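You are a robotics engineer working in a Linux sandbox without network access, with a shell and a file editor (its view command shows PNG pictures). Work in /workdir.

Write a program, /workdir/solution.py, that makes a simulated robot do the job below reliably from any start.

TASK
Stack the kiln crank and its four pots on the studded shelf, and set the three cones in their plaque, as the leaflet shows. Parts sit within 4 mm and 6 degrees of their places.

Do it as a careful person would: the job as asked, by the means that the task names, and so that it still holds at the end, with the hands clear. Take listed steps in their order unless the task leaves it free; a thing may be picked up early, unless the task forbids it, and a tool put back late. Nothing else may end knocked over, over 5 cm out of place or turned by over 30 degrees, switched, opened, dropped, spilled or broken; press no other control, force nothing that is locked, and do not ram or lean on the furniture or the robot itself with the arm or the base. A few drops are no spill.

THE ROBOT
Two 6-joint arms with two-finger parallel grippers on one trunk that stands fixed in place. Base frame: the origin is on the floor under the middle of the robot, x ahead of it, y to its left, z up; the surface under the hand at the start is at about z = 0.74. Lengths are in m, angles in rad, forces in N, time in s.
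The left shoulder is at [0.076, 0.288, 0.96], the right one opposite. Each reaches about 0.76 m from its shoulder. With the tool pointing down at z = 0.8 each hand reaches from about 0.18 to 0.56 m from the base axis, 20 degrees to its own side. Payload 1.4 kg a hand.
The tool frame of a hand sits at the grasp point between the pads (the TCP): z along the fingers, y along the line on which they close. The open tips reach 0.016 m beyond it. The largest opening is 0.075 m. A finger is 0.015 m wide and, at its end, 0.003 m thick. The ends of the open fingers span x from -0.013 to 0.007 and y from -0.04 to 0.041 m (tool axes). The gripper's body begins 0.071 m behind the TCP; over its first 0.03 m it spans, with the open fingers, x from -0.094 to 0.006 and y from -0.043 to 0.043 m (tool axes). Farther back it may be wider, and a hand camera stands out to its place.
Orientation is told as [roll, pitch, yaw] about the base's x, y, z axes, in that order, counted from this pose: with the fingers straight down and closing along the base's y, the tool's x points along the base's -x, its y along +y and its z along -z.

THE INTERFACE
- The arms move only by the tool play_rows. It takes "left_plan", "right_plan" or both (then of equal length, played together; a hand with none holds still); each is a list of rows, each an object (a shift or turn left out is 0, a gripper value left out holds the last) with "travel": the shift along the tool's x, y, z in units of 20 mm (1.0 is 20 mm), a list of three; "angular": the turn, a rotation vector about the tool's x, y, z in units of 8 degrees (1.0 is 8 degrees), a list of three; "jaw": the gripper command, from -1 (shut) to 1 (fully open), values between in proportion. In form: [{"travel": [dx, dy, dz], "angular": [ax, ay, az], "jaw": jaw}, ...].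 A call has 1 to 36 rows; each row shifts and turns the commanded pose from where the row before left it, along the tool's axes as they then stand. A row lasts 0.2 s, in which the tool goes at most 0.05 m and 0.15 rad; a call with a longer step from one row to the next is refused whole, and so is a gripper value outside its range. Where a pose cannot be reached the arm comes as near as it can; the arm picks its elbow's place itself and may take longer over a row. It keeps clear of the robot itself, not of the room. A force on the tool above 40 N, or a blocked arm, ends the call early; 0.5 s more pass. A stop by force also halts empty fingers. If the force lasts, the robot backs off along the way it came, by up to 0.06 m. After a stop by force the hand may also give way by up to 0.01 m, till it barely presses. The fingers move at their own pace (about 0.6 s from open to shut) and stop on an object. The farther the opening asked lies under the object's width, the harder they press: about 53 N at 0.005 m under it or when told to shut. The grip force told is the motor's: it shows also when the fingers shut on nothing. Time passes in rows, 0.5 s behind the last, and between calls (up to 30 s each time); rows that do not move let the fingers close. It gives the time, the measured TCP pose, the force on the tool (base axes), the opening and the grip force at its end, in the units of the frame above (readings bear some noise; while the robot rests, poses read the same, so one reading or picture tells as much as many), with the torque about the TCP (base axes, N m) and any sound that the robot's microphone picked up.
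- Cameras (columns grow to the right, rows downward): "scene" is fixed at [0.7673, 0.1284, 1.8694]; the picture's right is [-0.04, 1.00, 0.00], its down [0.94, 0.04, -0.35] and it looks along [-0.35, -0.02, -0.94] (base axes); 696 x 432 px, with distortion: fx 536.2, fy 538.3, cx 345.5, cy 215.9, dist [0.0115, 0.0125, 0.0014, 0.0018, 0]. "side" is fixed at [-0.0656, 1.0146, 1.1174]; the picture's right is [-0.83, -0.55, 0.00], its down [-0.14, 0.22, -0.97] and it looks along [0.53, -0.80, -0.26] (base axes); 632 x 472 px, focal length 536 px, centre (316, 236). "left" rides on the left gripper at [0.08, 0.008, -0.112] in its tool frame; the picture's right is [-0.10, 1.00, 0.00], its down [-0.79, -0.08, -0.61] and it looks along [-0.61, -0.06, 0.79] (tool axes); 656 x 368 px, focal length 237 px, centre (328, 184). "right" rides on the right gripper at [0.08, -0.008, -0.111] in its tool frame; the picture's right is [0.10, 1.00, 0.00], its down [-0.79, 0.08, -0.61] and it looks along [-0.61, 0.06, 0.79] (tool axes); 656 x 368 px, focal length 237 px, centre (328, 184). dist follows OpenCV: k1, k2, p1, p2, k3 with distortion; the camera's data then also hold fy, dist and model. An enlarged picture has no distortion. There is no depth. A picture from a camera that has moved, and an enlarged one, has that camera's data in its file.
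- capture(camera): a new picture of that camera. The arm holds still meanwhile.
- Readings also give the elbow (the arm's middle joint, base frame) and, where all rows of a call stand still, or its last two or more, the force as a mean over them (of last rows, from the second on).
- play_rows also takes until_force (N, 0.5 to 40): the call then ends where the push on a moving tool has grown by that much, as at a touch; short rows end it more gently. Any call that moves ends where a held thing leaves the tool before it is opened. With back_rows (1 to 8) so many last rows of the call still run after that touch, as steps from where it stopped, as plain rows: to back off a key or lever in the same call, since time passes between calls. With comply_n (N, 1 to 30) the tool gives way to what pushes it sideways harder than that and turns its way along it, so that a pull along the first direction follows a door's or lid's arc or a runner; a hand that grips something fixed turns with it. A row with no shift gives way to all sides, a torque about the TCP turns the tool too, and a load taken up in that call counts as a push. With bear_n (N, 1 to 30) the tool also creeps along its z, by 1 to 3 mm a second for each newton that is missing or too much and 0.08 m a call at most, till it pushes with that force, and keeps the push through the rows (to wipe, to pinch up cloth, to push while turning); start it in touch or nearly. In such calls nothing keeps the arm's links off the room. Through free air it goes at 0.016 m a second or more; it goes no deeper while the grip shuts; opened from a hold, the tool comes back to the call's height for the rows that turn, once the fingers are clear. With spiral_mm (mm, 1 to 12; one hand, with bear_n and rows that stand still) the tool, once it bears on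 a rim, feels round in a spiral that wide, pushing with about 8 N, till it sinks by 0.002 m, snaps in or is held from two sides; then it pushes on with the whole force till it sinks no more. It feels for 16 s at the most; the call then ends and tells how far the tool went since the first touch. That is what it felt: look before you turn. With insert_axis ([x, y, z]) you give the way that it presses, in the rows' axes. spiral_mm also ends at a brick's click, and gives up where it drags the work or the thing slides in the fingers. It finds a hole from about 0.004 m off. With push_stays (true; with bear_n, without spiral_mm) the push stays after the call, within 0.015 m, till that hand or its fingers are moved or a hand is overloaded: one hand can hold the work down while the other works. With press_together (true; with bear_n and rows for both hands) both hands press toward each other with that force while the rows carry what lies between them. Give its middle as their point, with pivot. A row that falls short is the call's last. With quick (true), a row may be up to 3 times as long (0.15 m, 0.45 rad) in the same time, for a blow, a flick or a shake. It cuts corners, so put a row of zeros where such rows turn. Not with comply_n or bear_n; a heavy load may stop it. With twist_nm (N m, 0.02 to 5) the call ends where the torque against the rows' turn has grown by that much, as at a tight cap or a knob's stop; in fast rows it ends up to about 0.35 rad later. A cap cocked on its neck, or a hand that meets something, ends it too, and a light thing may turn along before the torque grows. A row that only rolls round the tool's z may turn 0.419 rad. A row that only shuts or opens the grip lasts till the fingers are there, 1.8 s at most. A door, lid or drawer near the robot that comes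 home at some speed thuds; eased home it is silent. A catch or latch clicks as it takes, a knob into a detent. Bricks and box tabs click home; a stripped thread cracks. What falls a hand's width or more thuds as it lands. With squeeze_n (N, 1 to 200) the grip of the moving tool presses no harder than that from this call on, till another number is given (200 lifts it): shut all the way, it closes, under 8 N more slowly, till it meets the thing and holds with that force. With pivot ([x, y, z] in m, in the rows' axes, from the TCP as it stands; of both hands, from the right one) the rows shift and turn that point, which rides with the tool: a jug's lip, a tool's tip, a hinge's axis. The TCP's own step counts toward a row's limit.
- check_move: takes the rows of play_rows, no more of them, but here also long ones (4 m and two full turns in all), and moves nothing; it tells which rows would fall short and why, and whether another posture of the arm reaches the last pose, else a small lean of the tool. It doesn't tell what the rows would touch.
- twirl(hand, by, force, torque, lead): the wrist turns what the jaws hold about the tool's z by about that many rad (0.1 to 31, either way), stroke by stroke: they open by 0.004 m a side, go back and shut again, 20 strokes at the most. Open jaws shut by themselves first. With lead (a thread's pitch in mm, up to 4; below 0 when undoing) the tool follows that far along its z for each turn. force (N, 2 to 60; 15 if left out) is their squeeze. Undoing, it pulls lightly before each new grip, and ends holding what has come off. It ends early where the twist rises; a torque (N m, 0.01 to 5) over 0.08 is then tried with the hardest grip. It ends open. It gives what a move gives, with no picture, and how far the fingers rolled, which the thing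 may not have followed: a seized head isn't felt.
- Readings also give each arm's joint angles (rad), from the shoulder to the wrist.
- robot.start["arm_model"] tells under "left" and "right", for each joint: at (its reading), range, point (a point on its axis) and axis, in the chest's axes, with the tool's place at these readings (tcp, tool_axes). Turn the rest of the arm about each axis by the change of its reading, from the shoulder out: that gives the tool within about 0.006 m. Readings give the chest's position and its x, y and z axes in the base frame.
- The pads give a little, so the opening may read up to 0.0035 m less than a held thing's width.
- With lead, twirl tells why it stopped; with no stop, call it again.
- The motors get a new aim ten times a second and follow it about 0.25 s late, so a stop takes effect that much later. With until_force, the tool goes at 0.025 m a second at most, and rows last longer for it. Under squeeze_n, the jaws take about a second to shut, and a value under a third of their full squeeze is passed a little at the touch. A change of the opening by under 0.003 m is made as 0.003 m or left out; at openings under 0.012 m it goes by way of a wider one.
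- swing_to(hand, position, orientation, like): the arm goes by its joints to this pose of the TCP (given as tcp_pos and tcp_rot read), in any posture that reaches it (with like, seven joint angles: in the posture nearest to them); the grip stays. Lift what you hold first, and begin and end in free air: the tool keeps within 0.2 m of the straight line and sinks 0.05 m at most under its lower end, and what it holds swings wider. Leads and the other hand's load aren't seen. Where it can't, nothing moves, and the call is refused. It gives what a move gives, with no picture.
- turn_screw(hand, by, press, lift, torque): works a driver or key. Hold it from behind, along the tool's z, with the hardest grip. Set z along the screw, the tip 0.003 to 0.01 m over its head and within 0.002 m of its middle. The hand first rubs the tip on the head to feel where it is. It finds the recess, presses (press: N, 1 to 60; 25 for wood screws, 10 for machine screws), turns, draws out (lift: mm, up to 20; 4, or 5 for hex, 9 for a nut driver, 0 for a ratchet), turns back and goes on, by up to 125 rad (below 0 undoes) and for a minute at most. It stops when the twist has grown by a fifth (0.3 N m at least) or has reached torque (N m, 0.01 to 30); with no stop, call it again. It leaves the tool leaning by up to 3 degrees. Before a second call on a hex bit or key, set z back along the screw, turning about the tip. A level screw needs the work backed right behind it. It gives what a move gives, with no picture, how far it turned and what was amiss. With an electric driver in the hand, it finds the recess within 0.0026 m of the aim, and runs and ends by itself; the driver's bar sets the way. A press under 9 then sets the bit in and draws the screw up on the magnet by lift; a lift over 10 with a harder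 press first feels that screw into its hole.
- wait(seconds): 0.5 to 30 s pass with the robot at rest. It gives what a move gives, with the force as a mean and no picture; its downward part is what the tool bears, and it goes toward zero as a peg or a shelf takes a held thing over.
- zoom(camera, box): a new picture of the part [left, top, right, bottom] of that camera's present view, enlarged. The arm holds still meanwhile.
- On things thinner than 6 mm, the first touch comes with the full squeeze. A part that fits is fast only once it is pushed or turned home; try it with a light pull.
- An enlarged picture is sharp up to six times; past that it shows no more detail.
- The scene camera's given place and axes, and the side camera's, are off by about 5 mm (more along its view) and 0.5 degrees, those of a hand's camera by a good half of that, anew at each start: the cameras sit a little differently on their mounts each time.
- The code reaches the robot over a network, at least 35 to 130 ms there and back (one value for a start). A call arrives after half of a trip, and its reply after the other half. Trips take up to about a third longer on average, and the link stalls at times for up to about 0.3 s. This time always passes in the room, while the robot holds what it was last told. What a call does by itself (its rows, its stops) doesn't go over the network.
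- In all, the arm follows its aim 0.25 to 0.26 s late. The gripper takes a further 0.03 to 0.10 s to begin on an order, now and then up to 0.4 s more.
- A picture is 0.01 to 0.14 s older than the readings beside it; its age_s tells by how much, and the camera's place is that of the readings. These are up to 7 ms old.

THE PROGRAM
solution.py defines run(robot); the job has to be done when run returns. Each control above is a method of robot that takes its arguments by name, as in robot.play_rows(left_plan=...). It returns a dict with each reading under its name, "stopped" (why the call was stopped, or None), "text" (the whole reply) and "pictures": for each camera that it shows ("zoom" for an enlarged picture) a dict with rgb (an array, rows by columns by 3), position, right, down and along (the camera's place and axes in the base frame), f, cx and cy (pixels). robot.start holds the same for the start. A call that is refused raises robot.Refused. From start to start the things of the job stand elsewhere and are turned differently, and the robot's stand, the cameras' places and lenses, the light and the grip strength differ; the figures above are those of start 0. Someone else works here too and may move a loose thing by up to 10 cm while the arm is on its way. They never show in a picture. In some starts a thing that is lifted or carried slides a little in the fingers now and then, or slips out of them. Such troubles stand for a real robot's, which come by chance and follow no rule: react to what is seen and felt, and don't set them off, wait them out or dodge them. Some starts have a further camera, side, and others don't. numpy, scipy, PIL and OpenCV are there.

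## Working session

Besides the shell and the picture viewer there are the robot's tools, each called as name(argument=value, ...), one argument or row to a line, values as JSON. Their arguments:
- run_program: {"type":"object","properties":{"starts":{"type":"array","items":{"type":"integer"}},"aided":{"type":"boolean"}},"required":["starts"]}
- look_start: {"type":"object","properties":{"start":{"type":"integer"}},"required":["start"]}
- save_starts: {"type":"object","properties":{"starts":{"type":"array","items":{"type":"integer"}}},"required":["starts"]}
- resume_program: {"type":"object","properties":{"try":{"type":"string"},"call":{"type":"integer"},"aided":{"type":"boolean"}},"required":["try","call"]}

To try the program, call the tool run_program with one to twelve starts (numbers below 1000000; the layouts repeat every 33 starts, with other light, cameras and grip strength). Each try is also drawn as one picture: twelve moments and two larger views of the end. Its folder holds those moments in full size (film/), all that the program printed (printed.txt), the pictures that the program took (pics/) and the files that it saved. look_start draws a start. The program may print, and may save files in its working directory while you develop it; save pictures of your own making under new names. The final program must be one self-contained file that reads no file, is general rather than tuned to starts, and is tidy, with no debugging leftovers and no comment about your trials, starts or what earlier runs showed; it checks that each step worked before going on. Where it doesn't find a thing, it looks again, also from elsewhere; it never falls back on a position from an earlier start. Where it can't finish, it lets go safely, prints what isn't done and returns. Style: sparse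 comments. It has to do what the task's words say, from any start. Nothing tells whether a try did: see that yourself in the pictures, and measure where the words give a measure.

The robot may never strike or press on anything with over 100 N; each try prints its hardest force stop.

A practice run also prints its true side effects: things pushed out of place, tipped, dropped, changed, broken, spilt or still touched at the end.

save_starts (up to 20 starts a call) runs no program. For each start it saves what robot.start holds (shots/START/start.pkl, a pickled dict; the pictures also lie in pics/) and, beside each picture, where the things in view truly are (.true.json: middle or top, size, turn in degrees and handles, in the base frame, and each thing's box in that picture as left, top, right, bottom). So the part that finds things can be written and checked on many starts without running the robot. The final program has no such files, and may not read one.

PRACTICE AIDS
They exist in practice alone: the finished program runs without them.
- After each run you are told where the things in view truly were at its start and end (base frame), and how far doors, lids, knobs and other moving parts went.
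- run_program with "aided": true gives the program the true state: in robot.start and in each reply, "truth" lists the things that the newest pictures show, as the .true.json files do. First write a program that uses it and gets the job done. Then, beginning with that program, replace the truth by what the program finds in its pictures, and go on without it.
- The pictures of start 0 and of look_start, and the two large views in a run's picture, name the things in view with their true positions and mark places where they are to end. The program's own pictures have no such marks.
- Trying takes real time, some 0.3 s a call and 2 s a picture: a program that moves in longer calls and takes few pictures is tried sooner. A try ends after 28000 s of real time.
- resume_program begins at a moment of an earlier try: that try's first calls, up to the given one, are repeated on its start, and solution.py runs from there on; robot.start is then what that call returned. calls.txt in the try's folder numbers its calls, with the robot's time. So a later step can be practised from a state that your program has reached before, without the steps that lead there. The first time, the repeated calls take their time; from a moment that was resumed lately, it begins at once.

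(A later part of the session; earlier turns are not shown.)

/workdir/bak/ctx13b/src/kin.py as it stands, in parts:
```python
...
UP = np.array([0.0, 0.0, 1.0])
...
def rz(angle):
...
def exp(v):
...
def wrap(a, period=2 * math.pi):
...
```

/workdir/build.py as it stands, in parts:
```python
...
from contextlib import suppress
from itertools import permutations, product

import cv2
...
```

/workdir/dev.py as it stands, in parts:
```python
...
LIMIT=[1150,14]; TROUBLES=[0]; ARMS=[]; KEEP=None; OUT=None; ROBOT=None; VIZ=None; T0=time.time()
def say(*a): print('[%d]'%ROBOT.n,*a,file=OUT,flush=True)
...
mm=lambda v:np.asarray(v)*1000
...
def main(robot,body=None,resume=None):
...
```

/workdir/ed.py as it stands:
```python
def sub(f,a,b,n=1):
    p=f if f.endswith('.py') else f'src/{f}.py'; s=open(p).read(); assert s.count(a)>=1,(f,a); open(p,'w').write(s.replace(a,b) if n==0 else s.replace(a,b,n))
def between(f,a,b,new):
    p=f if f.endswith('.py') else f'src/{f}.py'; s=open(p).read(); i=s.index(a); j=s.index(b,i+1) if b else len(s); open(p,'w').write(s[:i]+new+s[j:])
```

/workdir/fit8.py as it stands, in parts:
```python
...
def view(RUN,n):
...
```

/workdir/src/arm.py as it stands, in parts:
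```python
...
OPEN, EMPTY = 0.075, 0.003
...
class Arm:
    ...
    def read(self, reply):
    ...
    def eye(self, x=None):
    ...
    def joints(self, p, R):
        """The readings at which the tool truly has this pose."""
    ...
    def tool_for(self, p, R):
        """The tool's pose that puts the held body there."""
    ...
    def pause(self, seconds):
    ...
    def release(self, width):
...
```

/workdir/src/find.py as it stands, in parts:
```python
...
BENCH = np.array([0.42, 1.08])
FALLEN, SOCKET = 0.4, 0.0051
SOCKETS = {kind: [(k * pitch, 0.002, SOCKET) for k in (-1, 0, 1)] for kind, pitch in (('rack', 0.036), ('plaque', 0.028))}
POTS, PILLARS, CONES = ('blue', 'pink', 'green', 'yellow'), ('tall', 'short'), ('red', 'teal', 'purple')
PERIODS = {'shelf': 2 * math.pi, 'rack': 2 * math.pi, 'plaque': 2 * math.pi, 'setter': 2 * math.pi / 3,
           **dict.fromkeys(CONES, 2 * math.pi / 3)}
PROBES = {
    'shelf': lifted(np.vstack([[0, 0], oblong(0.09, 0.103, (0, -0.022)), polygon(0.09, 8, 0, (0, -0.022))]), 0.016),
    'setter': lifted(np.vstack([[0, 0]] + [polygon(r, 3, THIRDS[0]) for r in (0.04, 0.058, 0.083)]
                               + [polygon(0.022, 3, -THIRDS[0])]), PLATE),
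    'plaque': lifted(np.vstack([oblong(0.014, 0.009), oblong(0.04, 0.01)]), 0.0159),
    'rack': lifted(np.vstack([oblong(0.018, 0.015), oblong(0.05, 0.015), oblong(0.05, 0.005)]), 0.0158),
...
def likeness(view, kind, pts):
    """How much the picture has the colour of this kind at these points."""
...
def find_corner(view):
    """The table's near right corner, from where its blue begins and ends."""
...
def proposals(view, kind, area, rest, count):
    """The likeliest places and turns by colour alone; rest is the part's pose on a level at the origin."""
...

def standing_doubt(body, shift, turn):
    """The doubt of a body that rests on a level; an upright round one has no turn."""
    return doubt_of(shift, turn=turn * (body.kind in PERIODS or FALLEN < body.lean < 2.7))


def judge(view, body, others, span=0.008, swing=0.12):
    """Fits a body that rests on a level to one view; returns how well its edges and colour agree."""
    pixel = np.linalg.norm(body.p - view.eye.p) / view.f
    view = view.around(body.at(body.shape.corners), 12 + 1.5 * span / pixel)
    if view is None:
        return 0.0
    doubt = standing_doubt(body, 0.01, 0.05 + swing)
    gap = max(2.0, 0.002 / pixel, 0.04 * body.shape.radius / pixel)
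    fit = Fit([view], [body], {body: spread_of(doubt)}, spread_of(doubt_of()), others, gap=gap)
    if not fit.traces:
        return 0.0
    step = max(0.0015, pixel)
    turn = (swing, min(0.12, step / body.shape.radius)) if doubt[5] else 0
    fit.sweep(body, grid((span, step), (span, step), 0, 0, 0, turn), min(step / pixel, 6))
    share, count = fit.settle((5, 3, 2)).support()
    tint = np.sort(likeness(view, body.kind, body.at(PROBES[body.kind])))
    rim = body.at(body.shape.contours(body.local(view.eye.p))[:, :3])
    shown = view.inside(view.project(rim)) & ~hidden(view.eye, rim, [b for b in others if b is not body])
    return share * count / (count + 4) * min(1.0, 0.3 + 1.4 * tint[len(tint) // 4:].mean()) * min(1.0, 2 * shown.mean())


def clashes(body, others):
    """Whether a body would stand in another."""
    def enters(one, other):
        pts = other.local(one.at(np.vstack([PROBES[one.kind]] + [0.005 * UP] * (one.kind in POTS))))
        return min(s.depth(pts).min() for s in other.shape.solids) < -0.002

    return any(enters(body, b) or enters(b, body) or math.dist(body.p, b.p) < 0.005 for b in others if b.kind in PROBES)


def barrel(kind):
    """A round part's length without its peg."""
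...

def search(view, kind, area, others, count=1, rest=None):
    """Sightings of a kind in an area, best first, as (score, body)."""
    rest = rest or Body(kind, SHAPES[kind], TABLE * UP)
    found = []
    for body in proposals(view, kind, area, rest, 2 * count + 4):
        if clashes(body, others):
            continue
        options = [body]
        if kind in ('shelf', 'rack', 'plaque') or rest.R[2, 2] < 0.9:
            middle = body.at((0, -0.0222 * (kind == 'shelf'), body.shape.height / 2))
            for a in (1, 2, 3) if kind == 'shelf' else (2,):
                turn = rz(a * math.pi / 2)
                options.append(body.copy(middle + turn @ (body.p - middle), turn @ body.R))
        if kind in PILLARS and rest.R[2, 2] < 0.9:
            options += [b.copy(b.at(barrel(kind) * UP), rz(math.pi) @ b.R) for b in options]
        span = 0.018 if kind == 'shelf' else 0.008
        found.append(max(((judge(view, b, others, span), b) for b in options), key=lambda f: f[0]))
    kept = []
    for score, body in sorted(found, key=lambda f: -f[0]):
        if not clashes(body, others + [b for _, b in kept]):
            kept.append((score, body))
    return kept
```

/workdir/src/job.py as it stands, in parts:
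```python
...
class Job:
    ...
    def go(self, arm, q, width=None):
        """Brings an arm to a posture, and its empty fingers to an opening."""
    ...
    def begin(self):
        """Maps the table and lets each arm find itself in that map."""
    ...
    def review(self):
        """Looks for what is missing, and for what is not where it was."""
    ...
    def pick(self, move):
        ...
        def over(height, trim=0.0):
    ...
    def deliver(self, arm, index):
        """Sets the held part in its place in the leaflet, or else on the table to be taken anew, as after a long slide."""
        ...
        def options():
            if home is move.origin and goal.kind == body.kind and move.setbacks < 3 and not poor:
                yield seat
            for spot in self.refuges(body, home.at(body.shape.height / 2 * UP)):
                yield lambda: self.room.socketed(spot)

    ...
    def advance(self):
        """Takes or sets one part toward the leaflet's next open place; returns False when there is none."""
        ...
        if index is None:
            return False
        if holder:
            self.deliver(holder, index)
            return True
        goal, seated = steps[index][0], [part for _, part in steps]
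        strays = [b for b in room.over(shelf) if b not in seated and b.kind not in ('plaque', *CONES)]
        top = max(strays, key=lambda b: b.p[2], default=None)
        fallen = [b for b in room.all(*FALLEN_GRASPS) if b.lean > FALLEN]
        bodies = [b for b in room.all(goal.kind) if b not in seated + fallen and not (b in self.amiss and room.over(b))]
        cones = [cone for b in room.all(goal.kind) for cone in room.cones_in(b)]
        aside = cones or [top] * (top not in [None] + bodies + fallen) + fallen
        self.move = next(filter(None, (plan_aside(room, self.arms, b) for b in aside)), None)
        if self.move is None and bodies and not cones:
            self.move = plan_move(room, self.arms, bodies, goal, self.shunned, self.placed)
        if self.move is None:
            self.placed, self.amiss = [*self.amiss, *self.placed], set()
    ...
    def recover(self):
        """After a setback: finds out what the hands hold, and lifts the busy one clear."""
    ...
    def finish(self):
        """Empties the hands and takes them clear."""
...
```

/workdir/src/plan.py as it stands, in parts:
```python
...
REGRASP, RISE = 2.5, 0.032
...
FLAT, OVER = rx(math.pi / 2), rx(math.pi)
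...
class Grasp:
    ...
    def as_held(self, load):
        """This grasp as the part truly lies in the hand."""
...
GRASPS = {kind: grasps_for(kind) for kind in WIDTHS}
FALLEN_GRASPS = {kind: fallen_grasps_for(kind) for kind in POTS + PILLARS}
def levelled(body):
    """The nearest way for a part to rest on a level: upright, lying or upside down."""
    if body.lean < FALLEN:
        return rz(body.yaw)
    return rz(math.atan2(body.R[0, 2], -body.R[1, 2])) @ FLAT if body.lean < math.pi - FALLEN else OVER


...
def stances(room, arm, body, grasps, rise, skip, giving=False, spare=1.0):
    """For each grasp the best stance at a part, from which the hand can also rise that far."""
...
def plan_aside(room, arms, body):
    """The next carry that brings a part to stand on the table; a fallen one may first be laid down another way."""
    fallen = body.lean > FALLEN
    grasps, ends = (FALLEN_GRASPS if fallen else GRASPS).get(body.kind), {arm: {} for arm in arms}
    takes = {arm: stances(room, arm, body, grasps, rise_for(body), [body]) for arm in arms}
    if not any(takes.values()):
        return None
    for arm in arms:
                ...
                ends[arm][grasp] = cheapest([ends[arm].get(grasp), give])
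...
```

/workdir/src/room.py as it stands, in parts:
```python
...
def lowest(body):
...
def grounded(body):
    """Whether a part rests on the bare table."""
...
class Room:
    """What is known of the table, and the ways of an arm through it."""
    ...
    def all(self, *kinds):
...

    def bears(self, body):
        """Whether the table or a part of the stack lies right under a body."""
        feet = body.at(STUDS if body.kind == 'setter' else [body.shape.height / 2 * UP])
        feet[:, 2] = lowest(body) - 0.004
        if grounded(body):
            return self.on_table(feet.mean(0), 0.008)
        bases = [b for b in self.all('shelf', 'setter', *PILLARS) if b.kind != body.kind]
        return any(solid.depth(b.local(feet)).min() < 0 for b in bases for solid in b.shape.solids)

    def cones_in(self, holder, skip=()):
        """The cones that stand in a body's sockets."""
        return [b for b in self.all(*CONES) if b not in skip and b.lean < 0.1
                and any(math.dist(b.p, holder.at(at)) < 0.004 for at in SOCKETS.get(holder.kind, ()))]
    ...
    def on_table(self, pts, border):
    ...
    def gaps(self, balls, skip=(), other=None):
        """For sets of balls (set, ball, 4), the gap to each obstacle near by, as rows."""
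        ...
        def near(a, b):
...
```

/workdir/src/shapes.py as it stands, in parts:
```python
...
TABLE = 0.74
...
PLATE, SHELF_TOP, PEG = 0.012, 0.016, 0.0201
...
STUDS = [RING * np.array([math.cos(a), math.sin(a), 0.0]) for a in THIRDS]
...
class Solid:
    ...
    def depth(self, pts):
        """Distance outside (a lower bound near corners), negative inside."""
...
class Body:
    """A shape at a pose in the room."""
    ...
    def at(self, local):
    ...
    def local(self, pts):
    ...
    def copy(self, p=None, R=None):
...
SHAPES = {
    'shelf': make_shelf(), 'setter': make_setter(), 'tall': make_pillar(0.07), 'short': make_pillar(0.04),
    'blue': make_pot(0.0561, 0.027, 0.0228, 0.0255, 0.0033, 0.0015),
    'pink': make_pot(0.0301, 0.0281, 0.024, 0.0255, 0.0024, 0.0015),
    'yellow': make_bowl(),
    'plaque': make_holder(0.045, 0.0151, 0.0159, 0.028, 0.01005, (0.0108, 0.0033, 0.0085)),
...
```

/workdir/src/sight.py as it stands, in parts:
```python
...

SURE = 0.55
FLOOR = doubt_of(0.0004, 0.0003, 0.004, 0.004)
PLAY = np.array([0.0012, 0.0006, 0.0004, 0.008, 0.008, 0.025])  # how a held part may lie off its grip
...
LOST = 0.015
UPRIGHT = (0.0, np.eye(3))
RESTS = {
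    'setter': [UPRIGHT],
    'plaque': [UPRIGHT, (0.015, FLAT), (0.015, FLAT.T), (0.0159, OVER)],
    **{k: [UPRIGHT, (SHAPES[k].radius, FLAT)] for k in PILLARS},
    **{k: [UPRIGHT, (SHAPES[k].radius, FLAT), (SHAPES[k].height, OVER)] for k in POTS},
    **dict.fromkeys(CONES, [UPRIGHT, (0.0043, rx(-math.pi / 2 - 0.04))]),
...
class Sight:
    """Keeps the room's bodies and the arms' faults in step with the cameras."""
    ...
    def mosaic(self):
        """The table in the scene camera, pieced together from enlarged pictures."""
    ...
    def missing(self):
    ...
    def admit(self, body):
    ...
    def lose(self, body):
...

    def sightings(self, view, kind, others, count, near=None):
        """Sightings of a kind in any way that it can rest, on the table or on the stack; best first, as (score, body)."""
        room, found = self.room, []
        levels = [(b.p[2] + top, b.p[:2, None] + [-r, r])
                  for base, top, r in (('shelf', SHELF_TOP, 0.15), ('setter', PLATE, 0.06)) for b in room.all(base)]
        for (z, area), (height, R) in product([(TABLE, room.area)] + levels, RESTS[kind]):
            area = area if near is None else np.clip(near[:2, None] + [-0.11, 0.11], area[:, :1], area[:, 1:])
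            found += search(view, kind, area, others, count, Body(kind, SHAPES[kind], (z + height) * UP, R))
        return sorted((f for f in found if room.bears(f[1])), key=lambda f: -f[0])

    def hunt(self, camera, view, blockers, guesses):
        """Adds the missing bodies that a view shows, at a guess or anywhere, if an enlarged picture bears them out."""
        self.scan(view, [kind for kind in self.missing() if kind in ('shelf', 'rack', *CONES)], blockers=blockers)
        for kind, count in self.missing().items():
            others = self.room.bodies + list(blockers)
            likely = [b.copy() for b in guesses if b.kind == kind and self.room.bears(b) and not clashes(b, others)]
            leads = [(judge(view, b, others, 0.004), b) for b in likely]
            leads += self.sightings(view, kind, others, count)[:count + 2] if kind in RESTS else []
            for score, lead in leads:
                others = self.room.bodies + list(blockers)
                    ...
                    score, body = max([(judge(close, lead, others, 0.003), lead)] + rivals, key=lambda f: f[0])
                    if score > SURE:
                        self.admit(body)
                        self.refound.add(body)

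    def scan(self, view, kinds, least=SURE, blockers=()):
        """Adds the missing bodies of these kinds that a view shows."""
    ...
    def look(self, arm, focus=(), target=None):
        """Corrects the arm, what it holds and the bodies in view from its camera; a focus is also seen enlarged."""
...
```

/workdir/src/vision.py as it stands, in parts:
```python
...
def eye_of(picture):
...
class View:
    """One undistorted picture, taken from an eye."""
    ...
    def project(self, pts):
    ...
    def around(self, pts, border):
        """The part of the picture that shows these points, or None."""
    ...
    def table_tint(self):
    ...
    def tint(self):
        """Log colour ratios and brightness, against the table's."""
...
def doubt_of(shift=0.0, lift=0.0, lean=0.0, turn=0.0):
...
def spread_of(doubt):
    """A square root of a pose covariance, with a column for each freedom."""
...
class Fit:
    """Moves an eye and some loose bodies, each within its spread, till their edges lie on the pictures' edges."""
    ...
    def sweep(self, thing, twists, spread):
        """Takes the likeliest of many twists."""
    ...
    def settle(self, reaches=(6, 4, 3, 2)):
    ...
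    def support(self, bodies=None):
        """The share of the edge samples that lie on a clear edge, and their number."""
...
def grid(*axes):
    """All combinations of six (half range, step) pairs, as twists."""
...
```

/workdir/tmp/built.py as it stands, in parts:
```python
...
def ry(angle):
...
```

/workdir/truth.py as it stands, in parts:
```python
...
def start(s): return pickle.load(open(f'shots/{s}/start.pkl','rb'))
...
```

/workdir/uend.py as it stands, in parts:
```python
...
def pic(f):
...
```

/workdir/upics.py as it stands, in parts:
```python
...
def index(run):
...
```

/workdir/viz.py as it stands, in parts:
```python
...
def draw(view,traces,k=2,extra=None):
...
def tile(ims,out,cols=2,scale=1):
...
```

```bash
cd /workdir && cat > prop0.py <<'EOF'
import sys,time; sys.argv=['x','041']; exec(open('uend.py').read().split('ims=[]')[0])
import sight as S
m,_,_=index('041_start217')
P=mosaic([pic(m[k]) for k in range(215,223)]); eye=eye_of(P); view=View(P,eye)
mk=lambda k,x,y:Body(k,SHAPES[k],(x,y,TABLE))
others=[mk('green',.596,-.102),mk('short',.692,-.202),mk('short',.532,-.233),mk('short',.684,-.103),mk('short',.457,-.262),mk('short',.362,-.057)]
fit=Fit([view],others,{b:spread_of(standing_doubt(b,0.0008,0.01)) for b in others},spread_of(doubt_of(0.006,0.012,0.01,0.01)))
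fit.sweep(eye,grid(*[(0.03,0.003)]*2,0,0,0,0),4); fit.settle((6,5,4,3,2)); print(fit.support())
close=View(pic(m[223]),eye,view.table_tint())
s=Sight.__new__(Sight); s.room=Room((0.33,-0.4)); s.room.bodies=others
if __name__=='__main__':
    for v in (view,close):
        t=time.time(); f=s.sightings(v,'pink',others,1); print(time.time()-t,[(round(a,2),b.p.round(3),round(b.lean,2)) for a,b in f[:4]])
    print([ (b.kind,round(judge(close,b.copy(),others[1:] if b is others[0] else others[:1],0.003),2)) for b in others[:4]])
EOF
python prop0.py; cat viz.py; cat truth.py | head -40
```

```text
(np.float32(0.9068068), 373)
1.175154685974121 [(np.float32(0.7), array([ 0.597, -0.135,  0.768]), 1.57), (np.float32(0.41), array([ 0.596, -0.154,  0.77 ]), 3.14), (np.float32(0.3), array([ 0.596, -0.159,  0.74 ]), 0.0)]
0.822127103805542 [(np.float32(0.62), array([ 0.597, -0.135,  0.768]), 1.57), (np.float32(0.31), array([ 0.596, -0.154,  0.77 ]), 3.14), (np.float32(0.28), array([ 0.596, -0.159,  0.74 ]), 0.0)]
[('green', np.float32(0.82)), ('short', np.float32(0.89)), ('short', np.float32(0.9)), ('short', np.float32(0.89))]
import sys; sys.path.insert(0,'/workdir/src')
from vision import *
def draw(view,traces,k=2,extra=None):
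    im=cv2.resize(view.rgb[:,:,::-1].clip(0,255).astype('u1'),None,fx=k,fy=k,interpolation=cv2.INTER_CUBIC)
    for t in traces:
        if t.view is not view: continue
        t.match(3); uv=t.image()[0]; ok=(np.abs(t.misses())<1.2)&(t.weight>0.4)
        for (u,v),o in zip((uv+0.5)*k-0.5,ok): cv2.circle(im,(int(round(u*8)),int(round(v*8))),6,(0,255,0) if o else (0,0,255),-1,cv2.LINE_AA,3)
    return im
def tile(ims,out,cols=2,scale=1):
    h=max(i.shape[0] for i in ims); w=max(i.shape[1] for i in ims); rows=(len(ims)+cols-1)//cols
    M=np.zeros((rows*h,cols*w,3),np.uint8)
    for k,i in enumerate(ims): M[(k//cols)*h:(k//cols)*h+i.shape[0],(k%cols)*w:(k%cols)*w+i.shape[1]]=i
    if scale!=1: M=cv2.resize(M,None,fx=scale,fy=scale,interpolation=cv2.INTER_AREA)
    cv2.imwrite(out,M)
from devlib import *
from viz import *
import json
NAMES={'studded kiln shelf':'shelf','blue sake cup':'blue','tall crank pillar':'tall','short crank pillar':'short','three-armed setter':'setter','pink ramekin':'pink','green ramekin':'green'}
def bodies_of(things):
    out=[]
    for t in things:
        k=NAMES.get(t['name'])
        if not k: continue
        R=rz(np.radians(t['yaw'])); p=np.array(t['centre'],float); p[2]=TABLE
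        p=p+R@{'shelf':[0,0.0222,0],'setter':[0,-0.018,0]}.get(k,[0,0,0]); out.append(Body(k,SHAPES[k],p,R))
    return out
def truth(s):
    seen={}
    for c in('scene','side','left','right'):
        try:
            for t in json.load(open(f'shots/{s}/pics/000_{c}.true.json'))['things']: seen[(t['name'],tuple(t['centre']))]=t
        except FileNotFoundError: pass
    return bodies_of(seen.values())
def undist(p,k=1):
    p=dict(p)
    K=np.array([[p['f'],0,p['cx']-0.5],[0,p.get('fy',p['f']),p['cy']-0.5],[0,0,1]]); K2=np.array([[p['f']*k,0,p['cx']*k-0.5],[0,p['f']*k,p['cy']*k-0.5],[0,0,1]]); h,w=p['rgb'].shape[:2]
    m=cv2.initUndistortRectifyMap(K,np.array(p.get('dist',[0]*5),float),None,K2,(int(w*k),int(h*k)),cv2.CV_32FC1)
    p['rgb']=cv2.remap(p['rgb'],*m,cv2.INTER_CUBIC); p['f']*=k; p['cx']*=k; p['cy']*=k
    return p
def start(s): return pickle.load(open(f'shots/{s}/start.pkl','rb'))
if __name__=='__main__':
    print(json.load(open('shots/3/pics/000_scene.true.json'))['things'][1])
    E={}
    for s in range(33):
        B=truth(s); p=undist(start(s)['pictures']['scene'],2); v=View(p,eye_of(p)); F=Fit([v],B,{},spread_of(0.008,0.012,0.012,0.012))
        F.sweep(v.eye,grid(0,0,(0.02,0.02),(0.03,0.0025),(0.03,0.0025),(0.03,0.015)),3); F.settle((6,4,4,3,2)); E[s]=(v.eye.p,v.eye.R); print(s,len(B),(F.twist(v.eye)*1000).round(0),'%.2f'%F.support()[0],end='\n' if s%2 else ' | ')
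    pickle.dump(E,open('tmp/eyes.pkl','wb'))
```

```bash
cd /workdir && cat > tmp/e1.py <<'EOF'
import sys; sys.path.insert(0,'/workdir')
from ed import *
sub('find','''def standing_doubt(body, shift, turn):
    """The doubt of a body that rests on a level; an upright round one has no turn."""
    return doubt_of(shift, turn=turn * (body.kind in PERIODS or FALLEN < body.lean < 2.7))
''','''def propped(body):
    """Whether a part stands aslant, as it can only where it leans on something."""
    return abs(wrap(body.lean, math.pi / 2)) > (0.045 if body.lean > FALLEN else 0.01)


def standing_doubt(body, shift, turn):
    """The doubt of a body that rests on a level, or is propped up; an upright round one has no turn."""
    if propped(body):
        return doubt_of(shift, min(shift, 0.003), turn, turn)
    return doubt_of(shift, turn=turn * (body.kind in PERIODS or FALLEN < body.lean < 2.7))
''')
sub('find','''def clashes(body, others):''','''def middle_of(body):
    return body.at(body.shape.height / 2 * UP)


def tip_up(view, lead, level, others):
    """The best fit of a part that is seen where a lead is, but slants up from a level; as (score, body)."""
    shape, half, ray = lead.shape, lead.shape.height / 2 * UP, middle_of(lead) - view.eye.p
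    pixel, flat = np.linalg.norm(ray) / view.f, lead.kind in ('setter', 'plaque')
    part = view.around(middle_of(lead) + grid(*[(np.linalg.norm(shape.corners - half, axis=1).max(), 0.01)] * 3), 0.012 / pixel)
    shifts, options = grid((0.014, 0.002), (0.014, 0.002), 0, 0, 0, (0.24, 0.06) * flat), []
    for lean in () if part is None else (0.1, 0.22, 0.36, 0.52) if flat else np.arange(0.2, 3, 0.196):
        ways = np.linspace(0, 2 * math.pi, int(4 + 26 * math.sin(lean)), endpoint=False)
        for way, spin in product(ways, np.arange(0, 2.1, 0.53) if lead.kind in CONES else [lead.yaw * flat]):
            R = exp(lean * rz(way)[:, 0]) @ rz(spin)
            height = level - ((shape.corners - half) @ R[2]).min()
            body = lead.copy(view.eye.p + ray * (height - view.eye.p[2]) / ray[2] - R @ half, R)
            scores = Fit([part], [body], {}, spread_of(doubt_of()), gap=0.003 / pixel).scores(body, shifts, 0.002 / pixel)
            d = shifts[scores.argmax()]
            options.append((scores.max(), body.copy(body.p + d[:3], exp(d[3:]) @ R)))
    best = [body for _, body in sorted(options, key=lambda o: -o[0])[:6]]
    return max(((judge(view, b, others, 0.002, 0.06), b) for b in best), key=lambda f: f[0], default=(0.0, lead))


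def clashes(body, others):''')
sub('find','from vision import *\n','from vision import *\nfrom itertools import permutations, product\n')
sub('sight','from itertools import permutations, product\n','')
EOF
python tmp/e1.py && cat > prop1.py <<'EOF'
from prop0 import *
from viz import draw
ims=[]
for v in (view,close):
    for rest in RESTS['pink']:
        t=time.time()
        for lead in proposals(v,'pink',s.room.area,Body('pink',SHAPES['pink'],(TABLE+rest[0])*UP,rest[1]),1):
            sc,b=tip_up(v,lead,TABLE,others); print('%.1fs'%(time.time()-t),middle_of(lead).round(3),'->',round(float(sc),2),middle_of(b).round(4),'lean %.2f'%b.lean,'low %.4f'%lowest(b),clashes(b,others))
    f=Fit([v],[b],{},spread_of(doubt_of()),others,gap=2); im=draw(v,f.traces,2); uv=v.project(middle_of(b))*2
    ims.append(cv2.getRectSubPix(im,(400,400),tuple(map(float,uv))))
tile(ims,'tmp/a.png',2)
EOF
python prop1.py; grep -n "^def wrap" -A4 src/kin.py; cat build.py
```

```text
(np.float32(0.9068068), 373)
0.9s [ 0.595 -0.152  0.755] -> 0.91 [ 0.596  -0.1521  0.77  ] lean 2.38 low 0.7398 False
1.1s [ 0.597 -0.148  0.768] -> 0.9 [ 0.5961 -0.1521  0.7699] lean 2.38 low 0.7397 False
1.5s [ 0.598 -0.162  0.755] -> 0.9 [ 0.5961 -0.1521  0.7699] lean 2.38 low 0.7397 False
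1.5s [ 0.595 -0.152  0.755] -> 0.9 [ 0.5962 -0.1519  0.7702] lean 2.38 low 0.7399 False
0.9s [ 0.595 -0.148  0.768] -> 0.9 [ 0.5962 -0.1519  0.7702] lean 2.38 low 0.7399 False
1.1s [ 0.598 -0.162  0.755] -> 0.9 [ 0.5962 -0.1519  0.7702] lean 2.38 low 0.7399 False
51:def wrap(a, period=2 * math.pi):
52-    return (a + period / 2) % period - period / 2
53-
54-
55-def tool_rot(yaw, tilt=0.0, roll=0.0):
# concatenates src/*.py into one file
import re,sys,ast
MODS='kin shapes vision find arm room plan sight job'.split()
HEAD='''"""Stacks the kiln crank and its pots on the shelf, and sets the cones in their plaque.

Edge models of the parts are fitted to the pictures. The fits keep a map of the table up to date and teach each arm
where its hand truly is; the next step always follows from what the map shows to be unfinished."""
import copy
import heapq
import math
from contextlib import suppress
from itertools import permutations, product

import cv2
import numpy as np
from scipy.spatial import ConvexHull
from scipy.spatial.distance import cdist
from scipy.spatial.transform import Rotation
'''
TITLES={'kin':'Kinematics','shapes':'Shapes of the parts','vision':'Fitting shapes to pictures','find':'Finding parts','arm':'The arms','room':'Obstacles and routes','plan':'Grasps and carries','sight':'Keeping the map','job':'The job'}
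out=HEAD
for m in MODS:
    s=open(f'src/{m}.py').read()
    for l in re.findall(r'^(?:import|from) .*$',s,re.M):
        assert l.split()[1] in MODS or l in HEAD,(m,l)
    s=re.sub(r'^(import|from) .*\n','',s,flags=re.M).strip('\n')
    out+=f'\n\n# {TITLES[m]}\n\n'+('\n' if s.startswith(('def ','class ')) else '')+s+'\n'
tree=ast.parse(out); names=[]
for n in tree.body:
    if isinstance(n,(ast.FunctionDef,ast.ClassDef)): names.append(n.name)
    if isinstance(n,ast.Assign): names+=[x.id for t in n.targets for x in ast.walk(t) if isinstance(x,ast.Name)]
print('dups',{n for n in names if names.count(n)>1})
defs=names+[f.name for n in tree.body if isinstance(n,ast.ClassDef) for f in n.body if isinstance(f,ast.FunctionDef) and f.name[0]!='_']
print('unused',[n for n in defs if len(re.findall(r'\b%s\b'%n,out))<2])
print('long lines',sum(len(l)>130 for l in out.split('\n')),'lines',out.count('\n'))
open(sys.argv[1] if len(sys.argv)>1 else 'solution.py','w').write(out)
```

```bash
cd /workdir && cat >> prop1.py <<'EOF'
ims=[]
for v in (view,close):
  for flip in (0,1):
    c=b.copy(b.at(barrel('pink')*UP),b.R@OVER) if flip else b.copy()
    sc=judge(v,c,others,0.002,0.06); f=Fit([v],[c],{},spread_of(doubt_of()),others,gap=2); print(flip,sc,c.lean,f.support(),likeness(v,'pink',c.at(PROBES['pink'])).round(1))
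    im=draw(v,f.traces,4); uv=v.project(middle_of(b))*4
    ims.append(cv2.getRectSubPix(im,(500,500),tuple(map(float,uv))))
tile(ims,'tmp/a.png',2)
EOF
python prop1.py | tail -4
```

```text
0 0.90088356 2.3802210962609096 (np.float32(0.9334573), 130) [0.6 0.6 0.9 0.2 0.4 0.7 0.9 0.6 0.5 0.7 0.8 0.6 0.7 0.9]
1 0.8351686 0.7800411516886857 (np.float32(0.8608537), 196) [0.7 0.9 0.6 0.7 0.4 0.8 0.6 0.6 0.8 0.7 0.6 0.6 0.9 0.7]
0 0.89364815 2.3776807471205754 (np.float32(0.916847), 171) [0.4 0.6 0.9 0.2 0.4 0.6 0.8 0.5 0.6 0.7 0.8 0.6 0.7 0.9]
1 0.84334517 0.7780930723487374 (np.float32(0.8687685), 258) [0.7 0.9 0.6 0.7 0.3 0.8 0.6 0.6 0.8 0.7 0.6 0.5 0.9 0.6]
```

View /workdir/tmp/a.png

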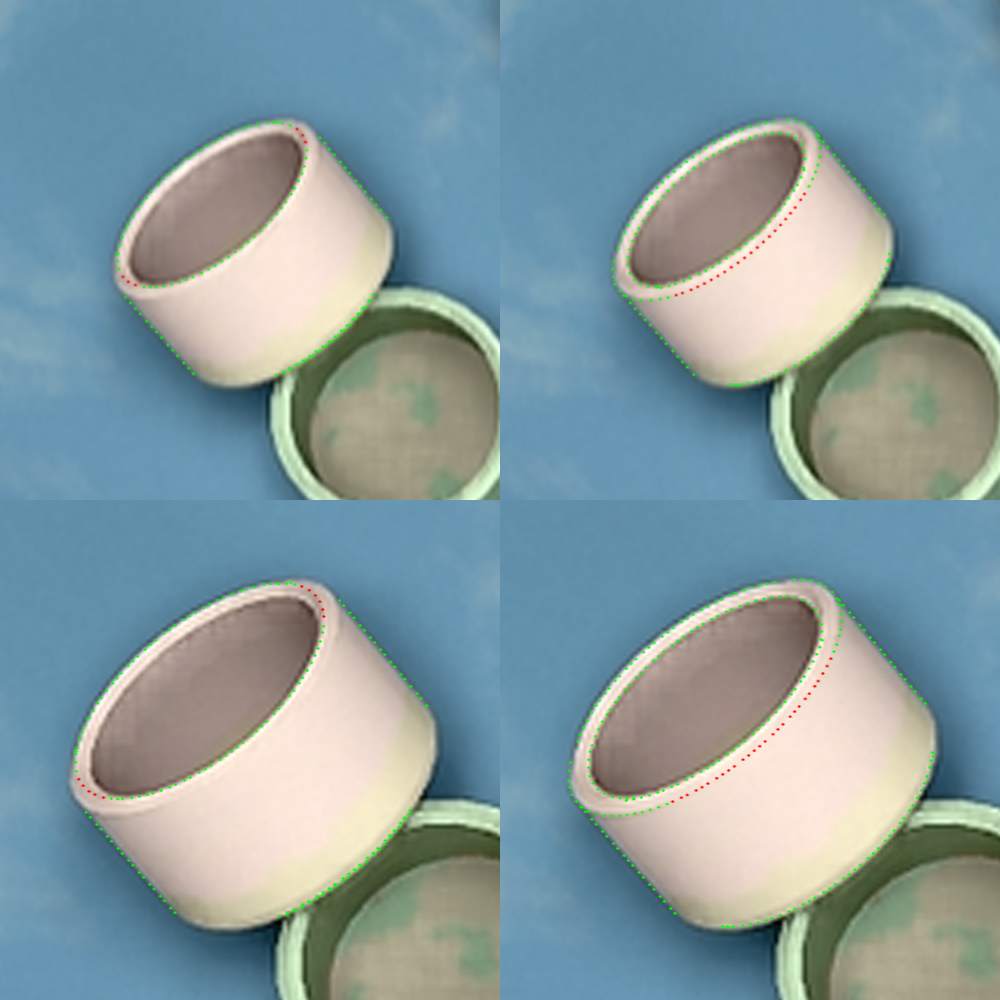

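```bash
cd /workdir && python - <<'EOF'
from upics import index
m,a,b=index('036_start131'); ks=sorted(m); print([(k,m[k].split('/')[-1][4:-4]) for k in ks[-60:]])
EOF
cat runs/036_start131/printed.txt | tail -15
```

```text
[(1087, '_right'), (1090, '_right'), (1093, '_zoom'), (1094, '_zoom'), (1095, '_zoom'), (1096, '_zoom'), (1097, '_zoom'), (1098, '_zoom'), (1099, '_zoom'), (1100, '_zoom'), (1103, '_right'), (1105, '_right'), (1109, '_left'), (1111, '_left'), (1115, '_right'), (1119, '_left'), (1122, '_right'), (1125, '_left'), (1127, '_left'), (1129, '_left'), (1132, '_left'), (1134, '_zoom'), (1135, '_zoom'), (1136, '_zoom'), (1137, '_zoom'), (1138, '_zoom'), (1139, '_zoom'), (1140, '_zoom'), (1141, '_zoom'), (1144, '_right'), (1146, '_right'), (1150, '_left'), (1152, '_left'), (1156, '_right'), (1160, '_left'), (1164, '_right'), (1167, '_left'), (1169, '_left'), (1170, '_zoom'), (1172, '_left'), (1175, '_left'), (1177, '_zoom'), (1178, '_zoom'), (1179, '_zoom'), (1180, '_zoom'), (1181, '_zoom'), (1182, '_zoom'), (1183, '_zoom'), (1184, '_zoom'), (1187, '_right'), (1189, '_right'), (1193, '_left'), (1195, '_left'), (1199, '_right'), (1203, '_left'), (1207, '_right'), (1208, '_zoom'), (1211, '_left'), (1213, '_left'), (1214, '_zoom')]
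Setback: the left arm was stopped: stopped in row 7 (left hand): the held thing left the tool; the commanded pose is now the measured one
Setback: the red is not where it was
Setback: the purple is not where it was
Setback: no arm can bring a red part to its place
Setback: no arm can bring a red part to its place
Setback: no arm can bring a red part to its place
Setback: the red is not where it was
Setback: no arm can bring a red part to its place
Setback: no arm can bring a red part to its place
Setback: no arm can bring a red part to its place
Setback: no arm can bring a red part to its place
Setback: no arm can bring a red part to its place
Setback: no arm can bring a red part to its place
Setback: no arm can bring a red part to its place
Not done: the red part is not in its place, nor what follows it in the leaflet.
```

```bash
cd /workdir && python upics.py 036_start131 tmp/a.png 2 1.1 1169 1170 1207 1208 1213 1214
```

```text
525 525
```

View /workdir/tmp/a.png

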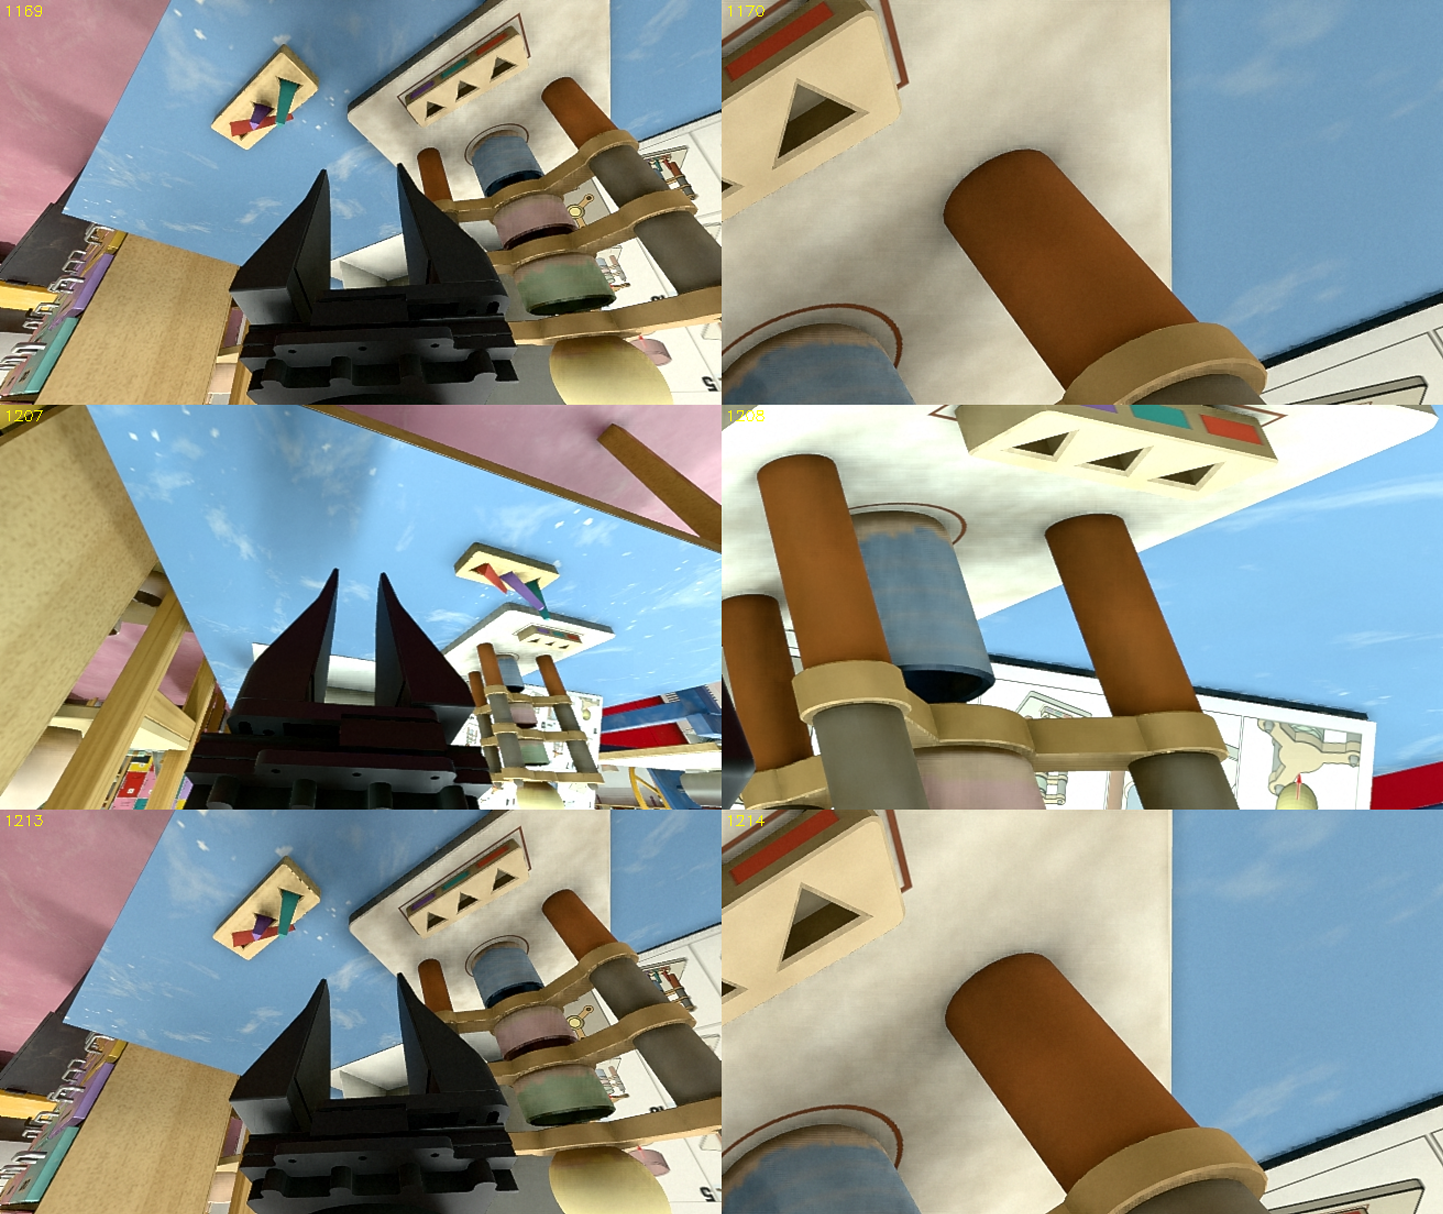

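```bash
cd /workdir && cat > tmp/e2.py <<'EOF'
import sys; sys.path.insert(0,'/workdir')
from ed import *
sub('find','''    return share * count / (count + 4) * min(1.0, 0.3 + 1.4 * tint[len(tint) // 4:].mean()) * min(1.0, 2 * shown.mean())
''','''    share *= count / (count + 4) * (0.9 if propped(body) else 1.0)
    return share * min(1.0, 0.3 + 1.4 * tint[len(tint) // 4:].mean()) * min(1.0, 2 * shown.mean())
''')
sub('find','''def search(view, kind''','''def right_end_up(view, pot, others):
    """A fallen pot as it is or end for end, whichever explains more of the picture's edges."""
    def evidence(body):
        judge(view, body, others, 0.005, 0.06)
        share, count = Fit([view], [body], {}, spread_of(doubt_of()), others).support()
        return (share - 0.4) * count

    return max(pot, pot.copy(pot.at(pot.shape.height * UP), pot.R @ ry(math.pi)), key=evidence)


def search(view, kind''')
between('room','    def bears(self, body):','    def cones_in(','''    def bears(self, body):
        """Whether the table or a part of the stack lies right under a body, and a prop at it if it slants."""
        feet = body.at(STUDS if body.kind == 'setter' else [body.shape.height / 2 * UP])
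        feet[:, 2] = lowest(body) - 0.004
        if propped(body) and self.gaps(np.c_[body.at(body.shape.cover[:, :3]), body.shape.cover[:, 3]][None]).min() > 0.005:
            return False
        if grounded(body):
            return self.on_table(feet.mean(0), 0.008)
        bases = [b for b in self.all('shelf', 'setter', *SOCKETS, *PILLARS) if b.kind != body.kind]
        return any(solid.depth(b.local(feet)).min() < 0 for b in bases for solid in b.shape.solids)

''')
between('sight','    def sightings(self','    def hunt(','''    def sightings(self, view, kind, others, count, near=None):
        """Sightings of a kind as it can rest or lean, on the table or on the stack; best first, as (score, body)."""
        room, found = self.room, []
        levels = [(TABLE, room.area)] + [(b.p[2] + top, b.p[:2, None] + [-r, r]) for base, top, r in LEDGES
                                         for b in room.all(base) if base != 'rack' or kind in CONES]
        if near is not None:
            levels = [(z, np.clip(near[:2, None] + [-0.11, 0.11], area[:, :1], area[:, 1:])) for z, area in levels]
        for (z, area), (height, R) in product(levels, RESTS[kind]):
            rest = Body(kind, SHAPES[kind], (z + height) * UP, R)
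            found += [f for f in search(view, kind, area, others, count, rest) if room.bears(f[1])]
        if sum(score > CLEAR for score, _ in found) < count:
            known, (height, R) = [middle_of(b) for b in others if b.kind != 'shelf'], RESTS[kind][:2][-1]
            for z, area in (level for level in levels if level[0] < TABLE + 0.02):
                leads = proposals(view, kind, area, Body(kind, SHAPES[kind], (z + height) * UP, R), 12)
                leads = [b for b in leads if all(math.dist(middle_of(b), p) > 0.018 for p in known)][:count + 1]
                found += [f for f in (tip_up(view, b, z, others) for b in leads) if room.bears(f[1])]
        return sorted(found, key=lambda f: -f[0])

''')
sub('sight','SURE = 0.55\n','SURE, CLEAR = 0.55, 0.75\n')
sub('sight','UPRIGHT = (0.0, np.eye(3))\n',"LEDGES = (('shelf', SHELF_TOP, 0.15), ('setter', PLATE, 0.06), ('rack', SOCKET, 0.08))\nUPRIGHT = (0.0, np.eye(3))\n")
sub('sight','''                    if score > SURE:
                        self.admit(body)
''','''                    if score > SURE:
                        body = right_end_up(close, body, others) if kind in POTS and body.lean > LEVEL else body
                        self.admit(body)
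''')
sub('find','FALLEN, SOCKET = 0.4, 0.0051','LEVEL, FALLEN, SOCKET = 0.01, 0.4, 0.0051')
sub('find','body.lean > FALLEN else 0.01)','body.lean > FALLEN else LEVEL)')
sub('plan','''    if body.lean < FALLEN:
        return rz(body.yaw)''','''    if body.lean < FALLEN or body.kind not in FALLEN_GRASPS:
        return rz(body.yaw)''')
sub('plan','    fallen = body.lean > FALLEN\n','    fallen = body.lean > FALLEN and body.kind in FALLEN_GRASPS\n')
sub('job','fallen = [b for b in room.all(*FALLEN_GRASPS) if b.lean > FALLEN]','fallen = [b for b in room.all(*GRASPS) if b.lean > LEVEL and b not in seated]')
sub('job','home.at(body.shape.height / 2 * UP)','middle_of(home)')
EOF
python tmp/e2.py && python prop0.py && cat > prop2.py <<'EOF'
import sys,time; sys.argv=['x','036']; exec(open('uend.py').read().split('ims=[]')[0])
from viz import draw
m,_,_=index('036_start131')
P=mosaic([pic(m[k]) for k in range(1177,1185)]); eye=eye_of(P); view=View(P,eye)
s=Sight.__new__(Sight); s.room=Room(find_corner(view)); s.suspects=set(); s.lost=[]; s.refound=set()
s.scan(view,['rack','shelf',*CONES],0.3); print([(b.kind,b.p.round(3)) for b in s.room.bodies])
s.room.bodies=[b for b in s.room.bodies if b.kind!='red']; others=list(s.room.bodies)
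t=time.time(); f=s.sightings(view,'red',others,1); print(time.time()-t,[(round(float(a),2),b.p.round(3),round(b.lean,2),clashes(b,others)) for a,b in f[:4]])
b=f[0][1]; fit=Fit([view],[b]+others,{},spread_of(doubt_of()),others,gap=2); im=draw(view,fit.traces,5); uv=view.project(middle_of(b))*5
tile([cv2.getRectSubPix(im,(700,700),tuple(map(float,uv)))],'tmp/a.png',1)
EOF
python prop2.py
```

```text
(np.float32(0.9068068), 373)
3.659034252166748 [(np.float32(0.81), array([ 0.596, -0.162,  0.781]), 2.38), (np.float32(0.81), array([ 0.596, -0.162,  0.781]), 2.38), (np.float32(0.7), array([ 0.597, -0.135,  0.768]), 1.57), (np.float32(0.41), array([ 0.596, -0.154,  0.77 ]), 3.14)]
2.8158466815948486 [(np.float32(0.81), array([ 0.596, -0.162,  0.781]), 2.38), (np.float32(0.8), array([ 0.596, -0.162,  0.781]), 2.38), (np.float32(0.62), array([ 0.597, -0.135,  0.768]), 1.57), (np.float32(0.31), array([ 0.596, -0.154,  0.77 ]), 3.14)]
[('green', np.float32(0.82)), ('short', np.float32(0.89)), ('short', np.float32(0.9)), ('short', np.float32(0.89))]
[('rack', array([ 0.417, -0.06 ,  0.74 ])), ('shelf', array([0.609, 0.089, 0.74 ])), ('teal', array([ 0.419, -0.024,  0.745]))]
6.335501194000244 [(0.88, array([ 0.411, -0.099,  0.754]), 1.57, False), (0.88, array([ 0.411, -0.099,  0.754]), 1.57, False), (0.8, array([ 0.408, -0.095,  0.767]), 1.86, False), (0.8, array([ 0.408, -0.095,  0.767]), 1.86, False)]
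```

View /workdir/tmp/a.png

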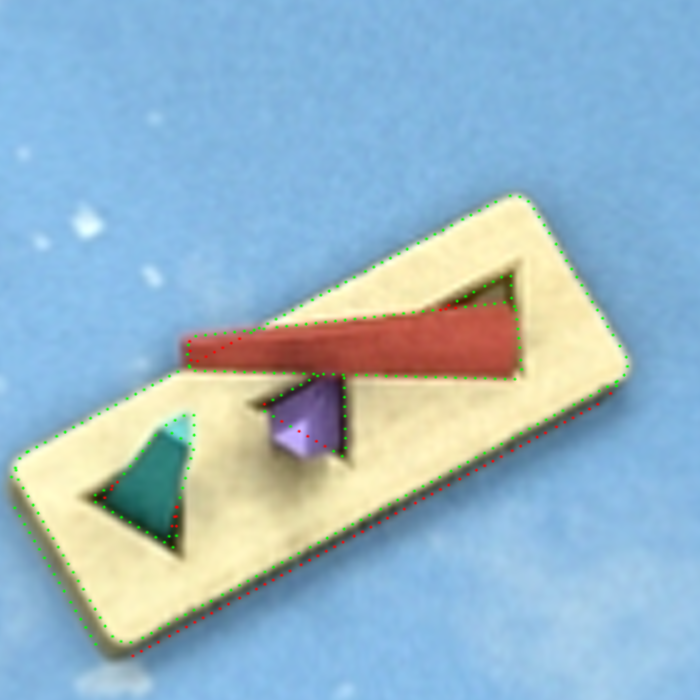

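```bash
cd /workdir && sed -i "s/('rack', SOCKET, 0.08)/('rack', 0.0158, 0.08)/" src/sight.py && cat > exp11.py <<'EOF'
# dev only: parts are let go askew on the edge of other things, then found and set upright by the program's own steps
import sys; sys.path.insert(0,'/workdir')
import dev; from dev import *
def spill(job,kind,onto,out,top):
    room=job.room
    job.review()
    job.move=next(filter(None,(plan_aside(room,job.arms,b) for b in room.all(kind))),None)
    if job.move is None: return say('EXP no move',kind)
    job.pick(job.move); arm=job.move.take.arm; body=arm.held; grasp=job.move.take.grasp.as_held(arm.load); opts=[]
    for prop in room.all(onto):
        if prop is body: continue
        for a in np.arange(0,6.28,0.393):
            d=rz(a)[:,0]
            if onto=='shelf':
                l=d/max(abs(d[0])/(0.1+out),abs(d[1])/(0.113+out)); p=prop.at(l+[0,-0.0228,0])
                if min(abs(d[0]),abs(d[1]))>0.45: continue
            else: p=prop.p+out*d
            if not room.on_table(p,body.shape.radius+0.03): continue
            for yaw in (0,0.7,1.4) if kind in PERIODS else (0,):
                g=body.copy(p+(top+0.003)*UP,rz(yaw+job.move.origin.yaw))
                free=min([np.linalg.norm((b.p-p)[:2])-b.shape.radius*(0.75 if b.kind in('shelf','setter') else 1) for b in room.bodies if b not in(body,prop)])-body.shape.radius*0.8
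                for s in stances(room,arm,g,[grasp],RISE,[body],True,0.0).values(): opts.append((s.cost-60*min(free,0.06),s))
    if not opts: say('EXP nowhere',kind); return job.deliver(arm,0)
    s=min(opts,key=lambda o:o[0])[1]; over=lambda h:arm.tool_for(s.body.p+h*UP,s.body.R@rz(s.spin))
    job.go(arm,arm.joints(*over(RISE))); job.sight.look(arm); arm.settle(*over(0),0.002,0.002)
    arm.release(min(grasp.width+0.03,OPEN)); say('EXP let go',kind,'at',mm(body.p)); job.sight.lose(body); arm.pause(1); job.recover()
    return True
def tidy(job):
    for _ in range(12):
        try:
            job.review()
            if not any(a.held for a in job.arms) and not [b for b in job.room.all(*GRASPS) if b.lean>LEVEL]: return say('EXP tidy; missing',job.sight.missing())
            job.advance()
        except Trouble: job.recover()
    say('EXP gave up')
def run(robot,cases):
    def body(robot):
        job=Job(robot); job.begin()
        for case in cases:
            try:
                if spill(job,*case): tidy(job)
            except Trouble: job.recover(); tidy(job)
        job.finish()
    dev.LIMIT[:]=[900,30]
    dev.main(robot,body)
EOF
cat > solution.py <<'EOF'
import sys; sys.path.insert(0,'/workdir')
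import exp11
def run(robot):
    k=int(abs(robot.start['left_tcp_pos'][0])*1e4)%2
    exp11.run(robot,[('pink','green',0.033,0.031),('setter','setter',0.075,0.012),('tall','shelf',0.003,0.016),('plaque','shelf',0.006,0.016),('setter','shelf',0.02,0.016),('blue','shelf',0.005,0.016),('yellow','green',0.031,0.031),('short','pink',0.031,0.031)])
EOF
```

```text
(no output)
```

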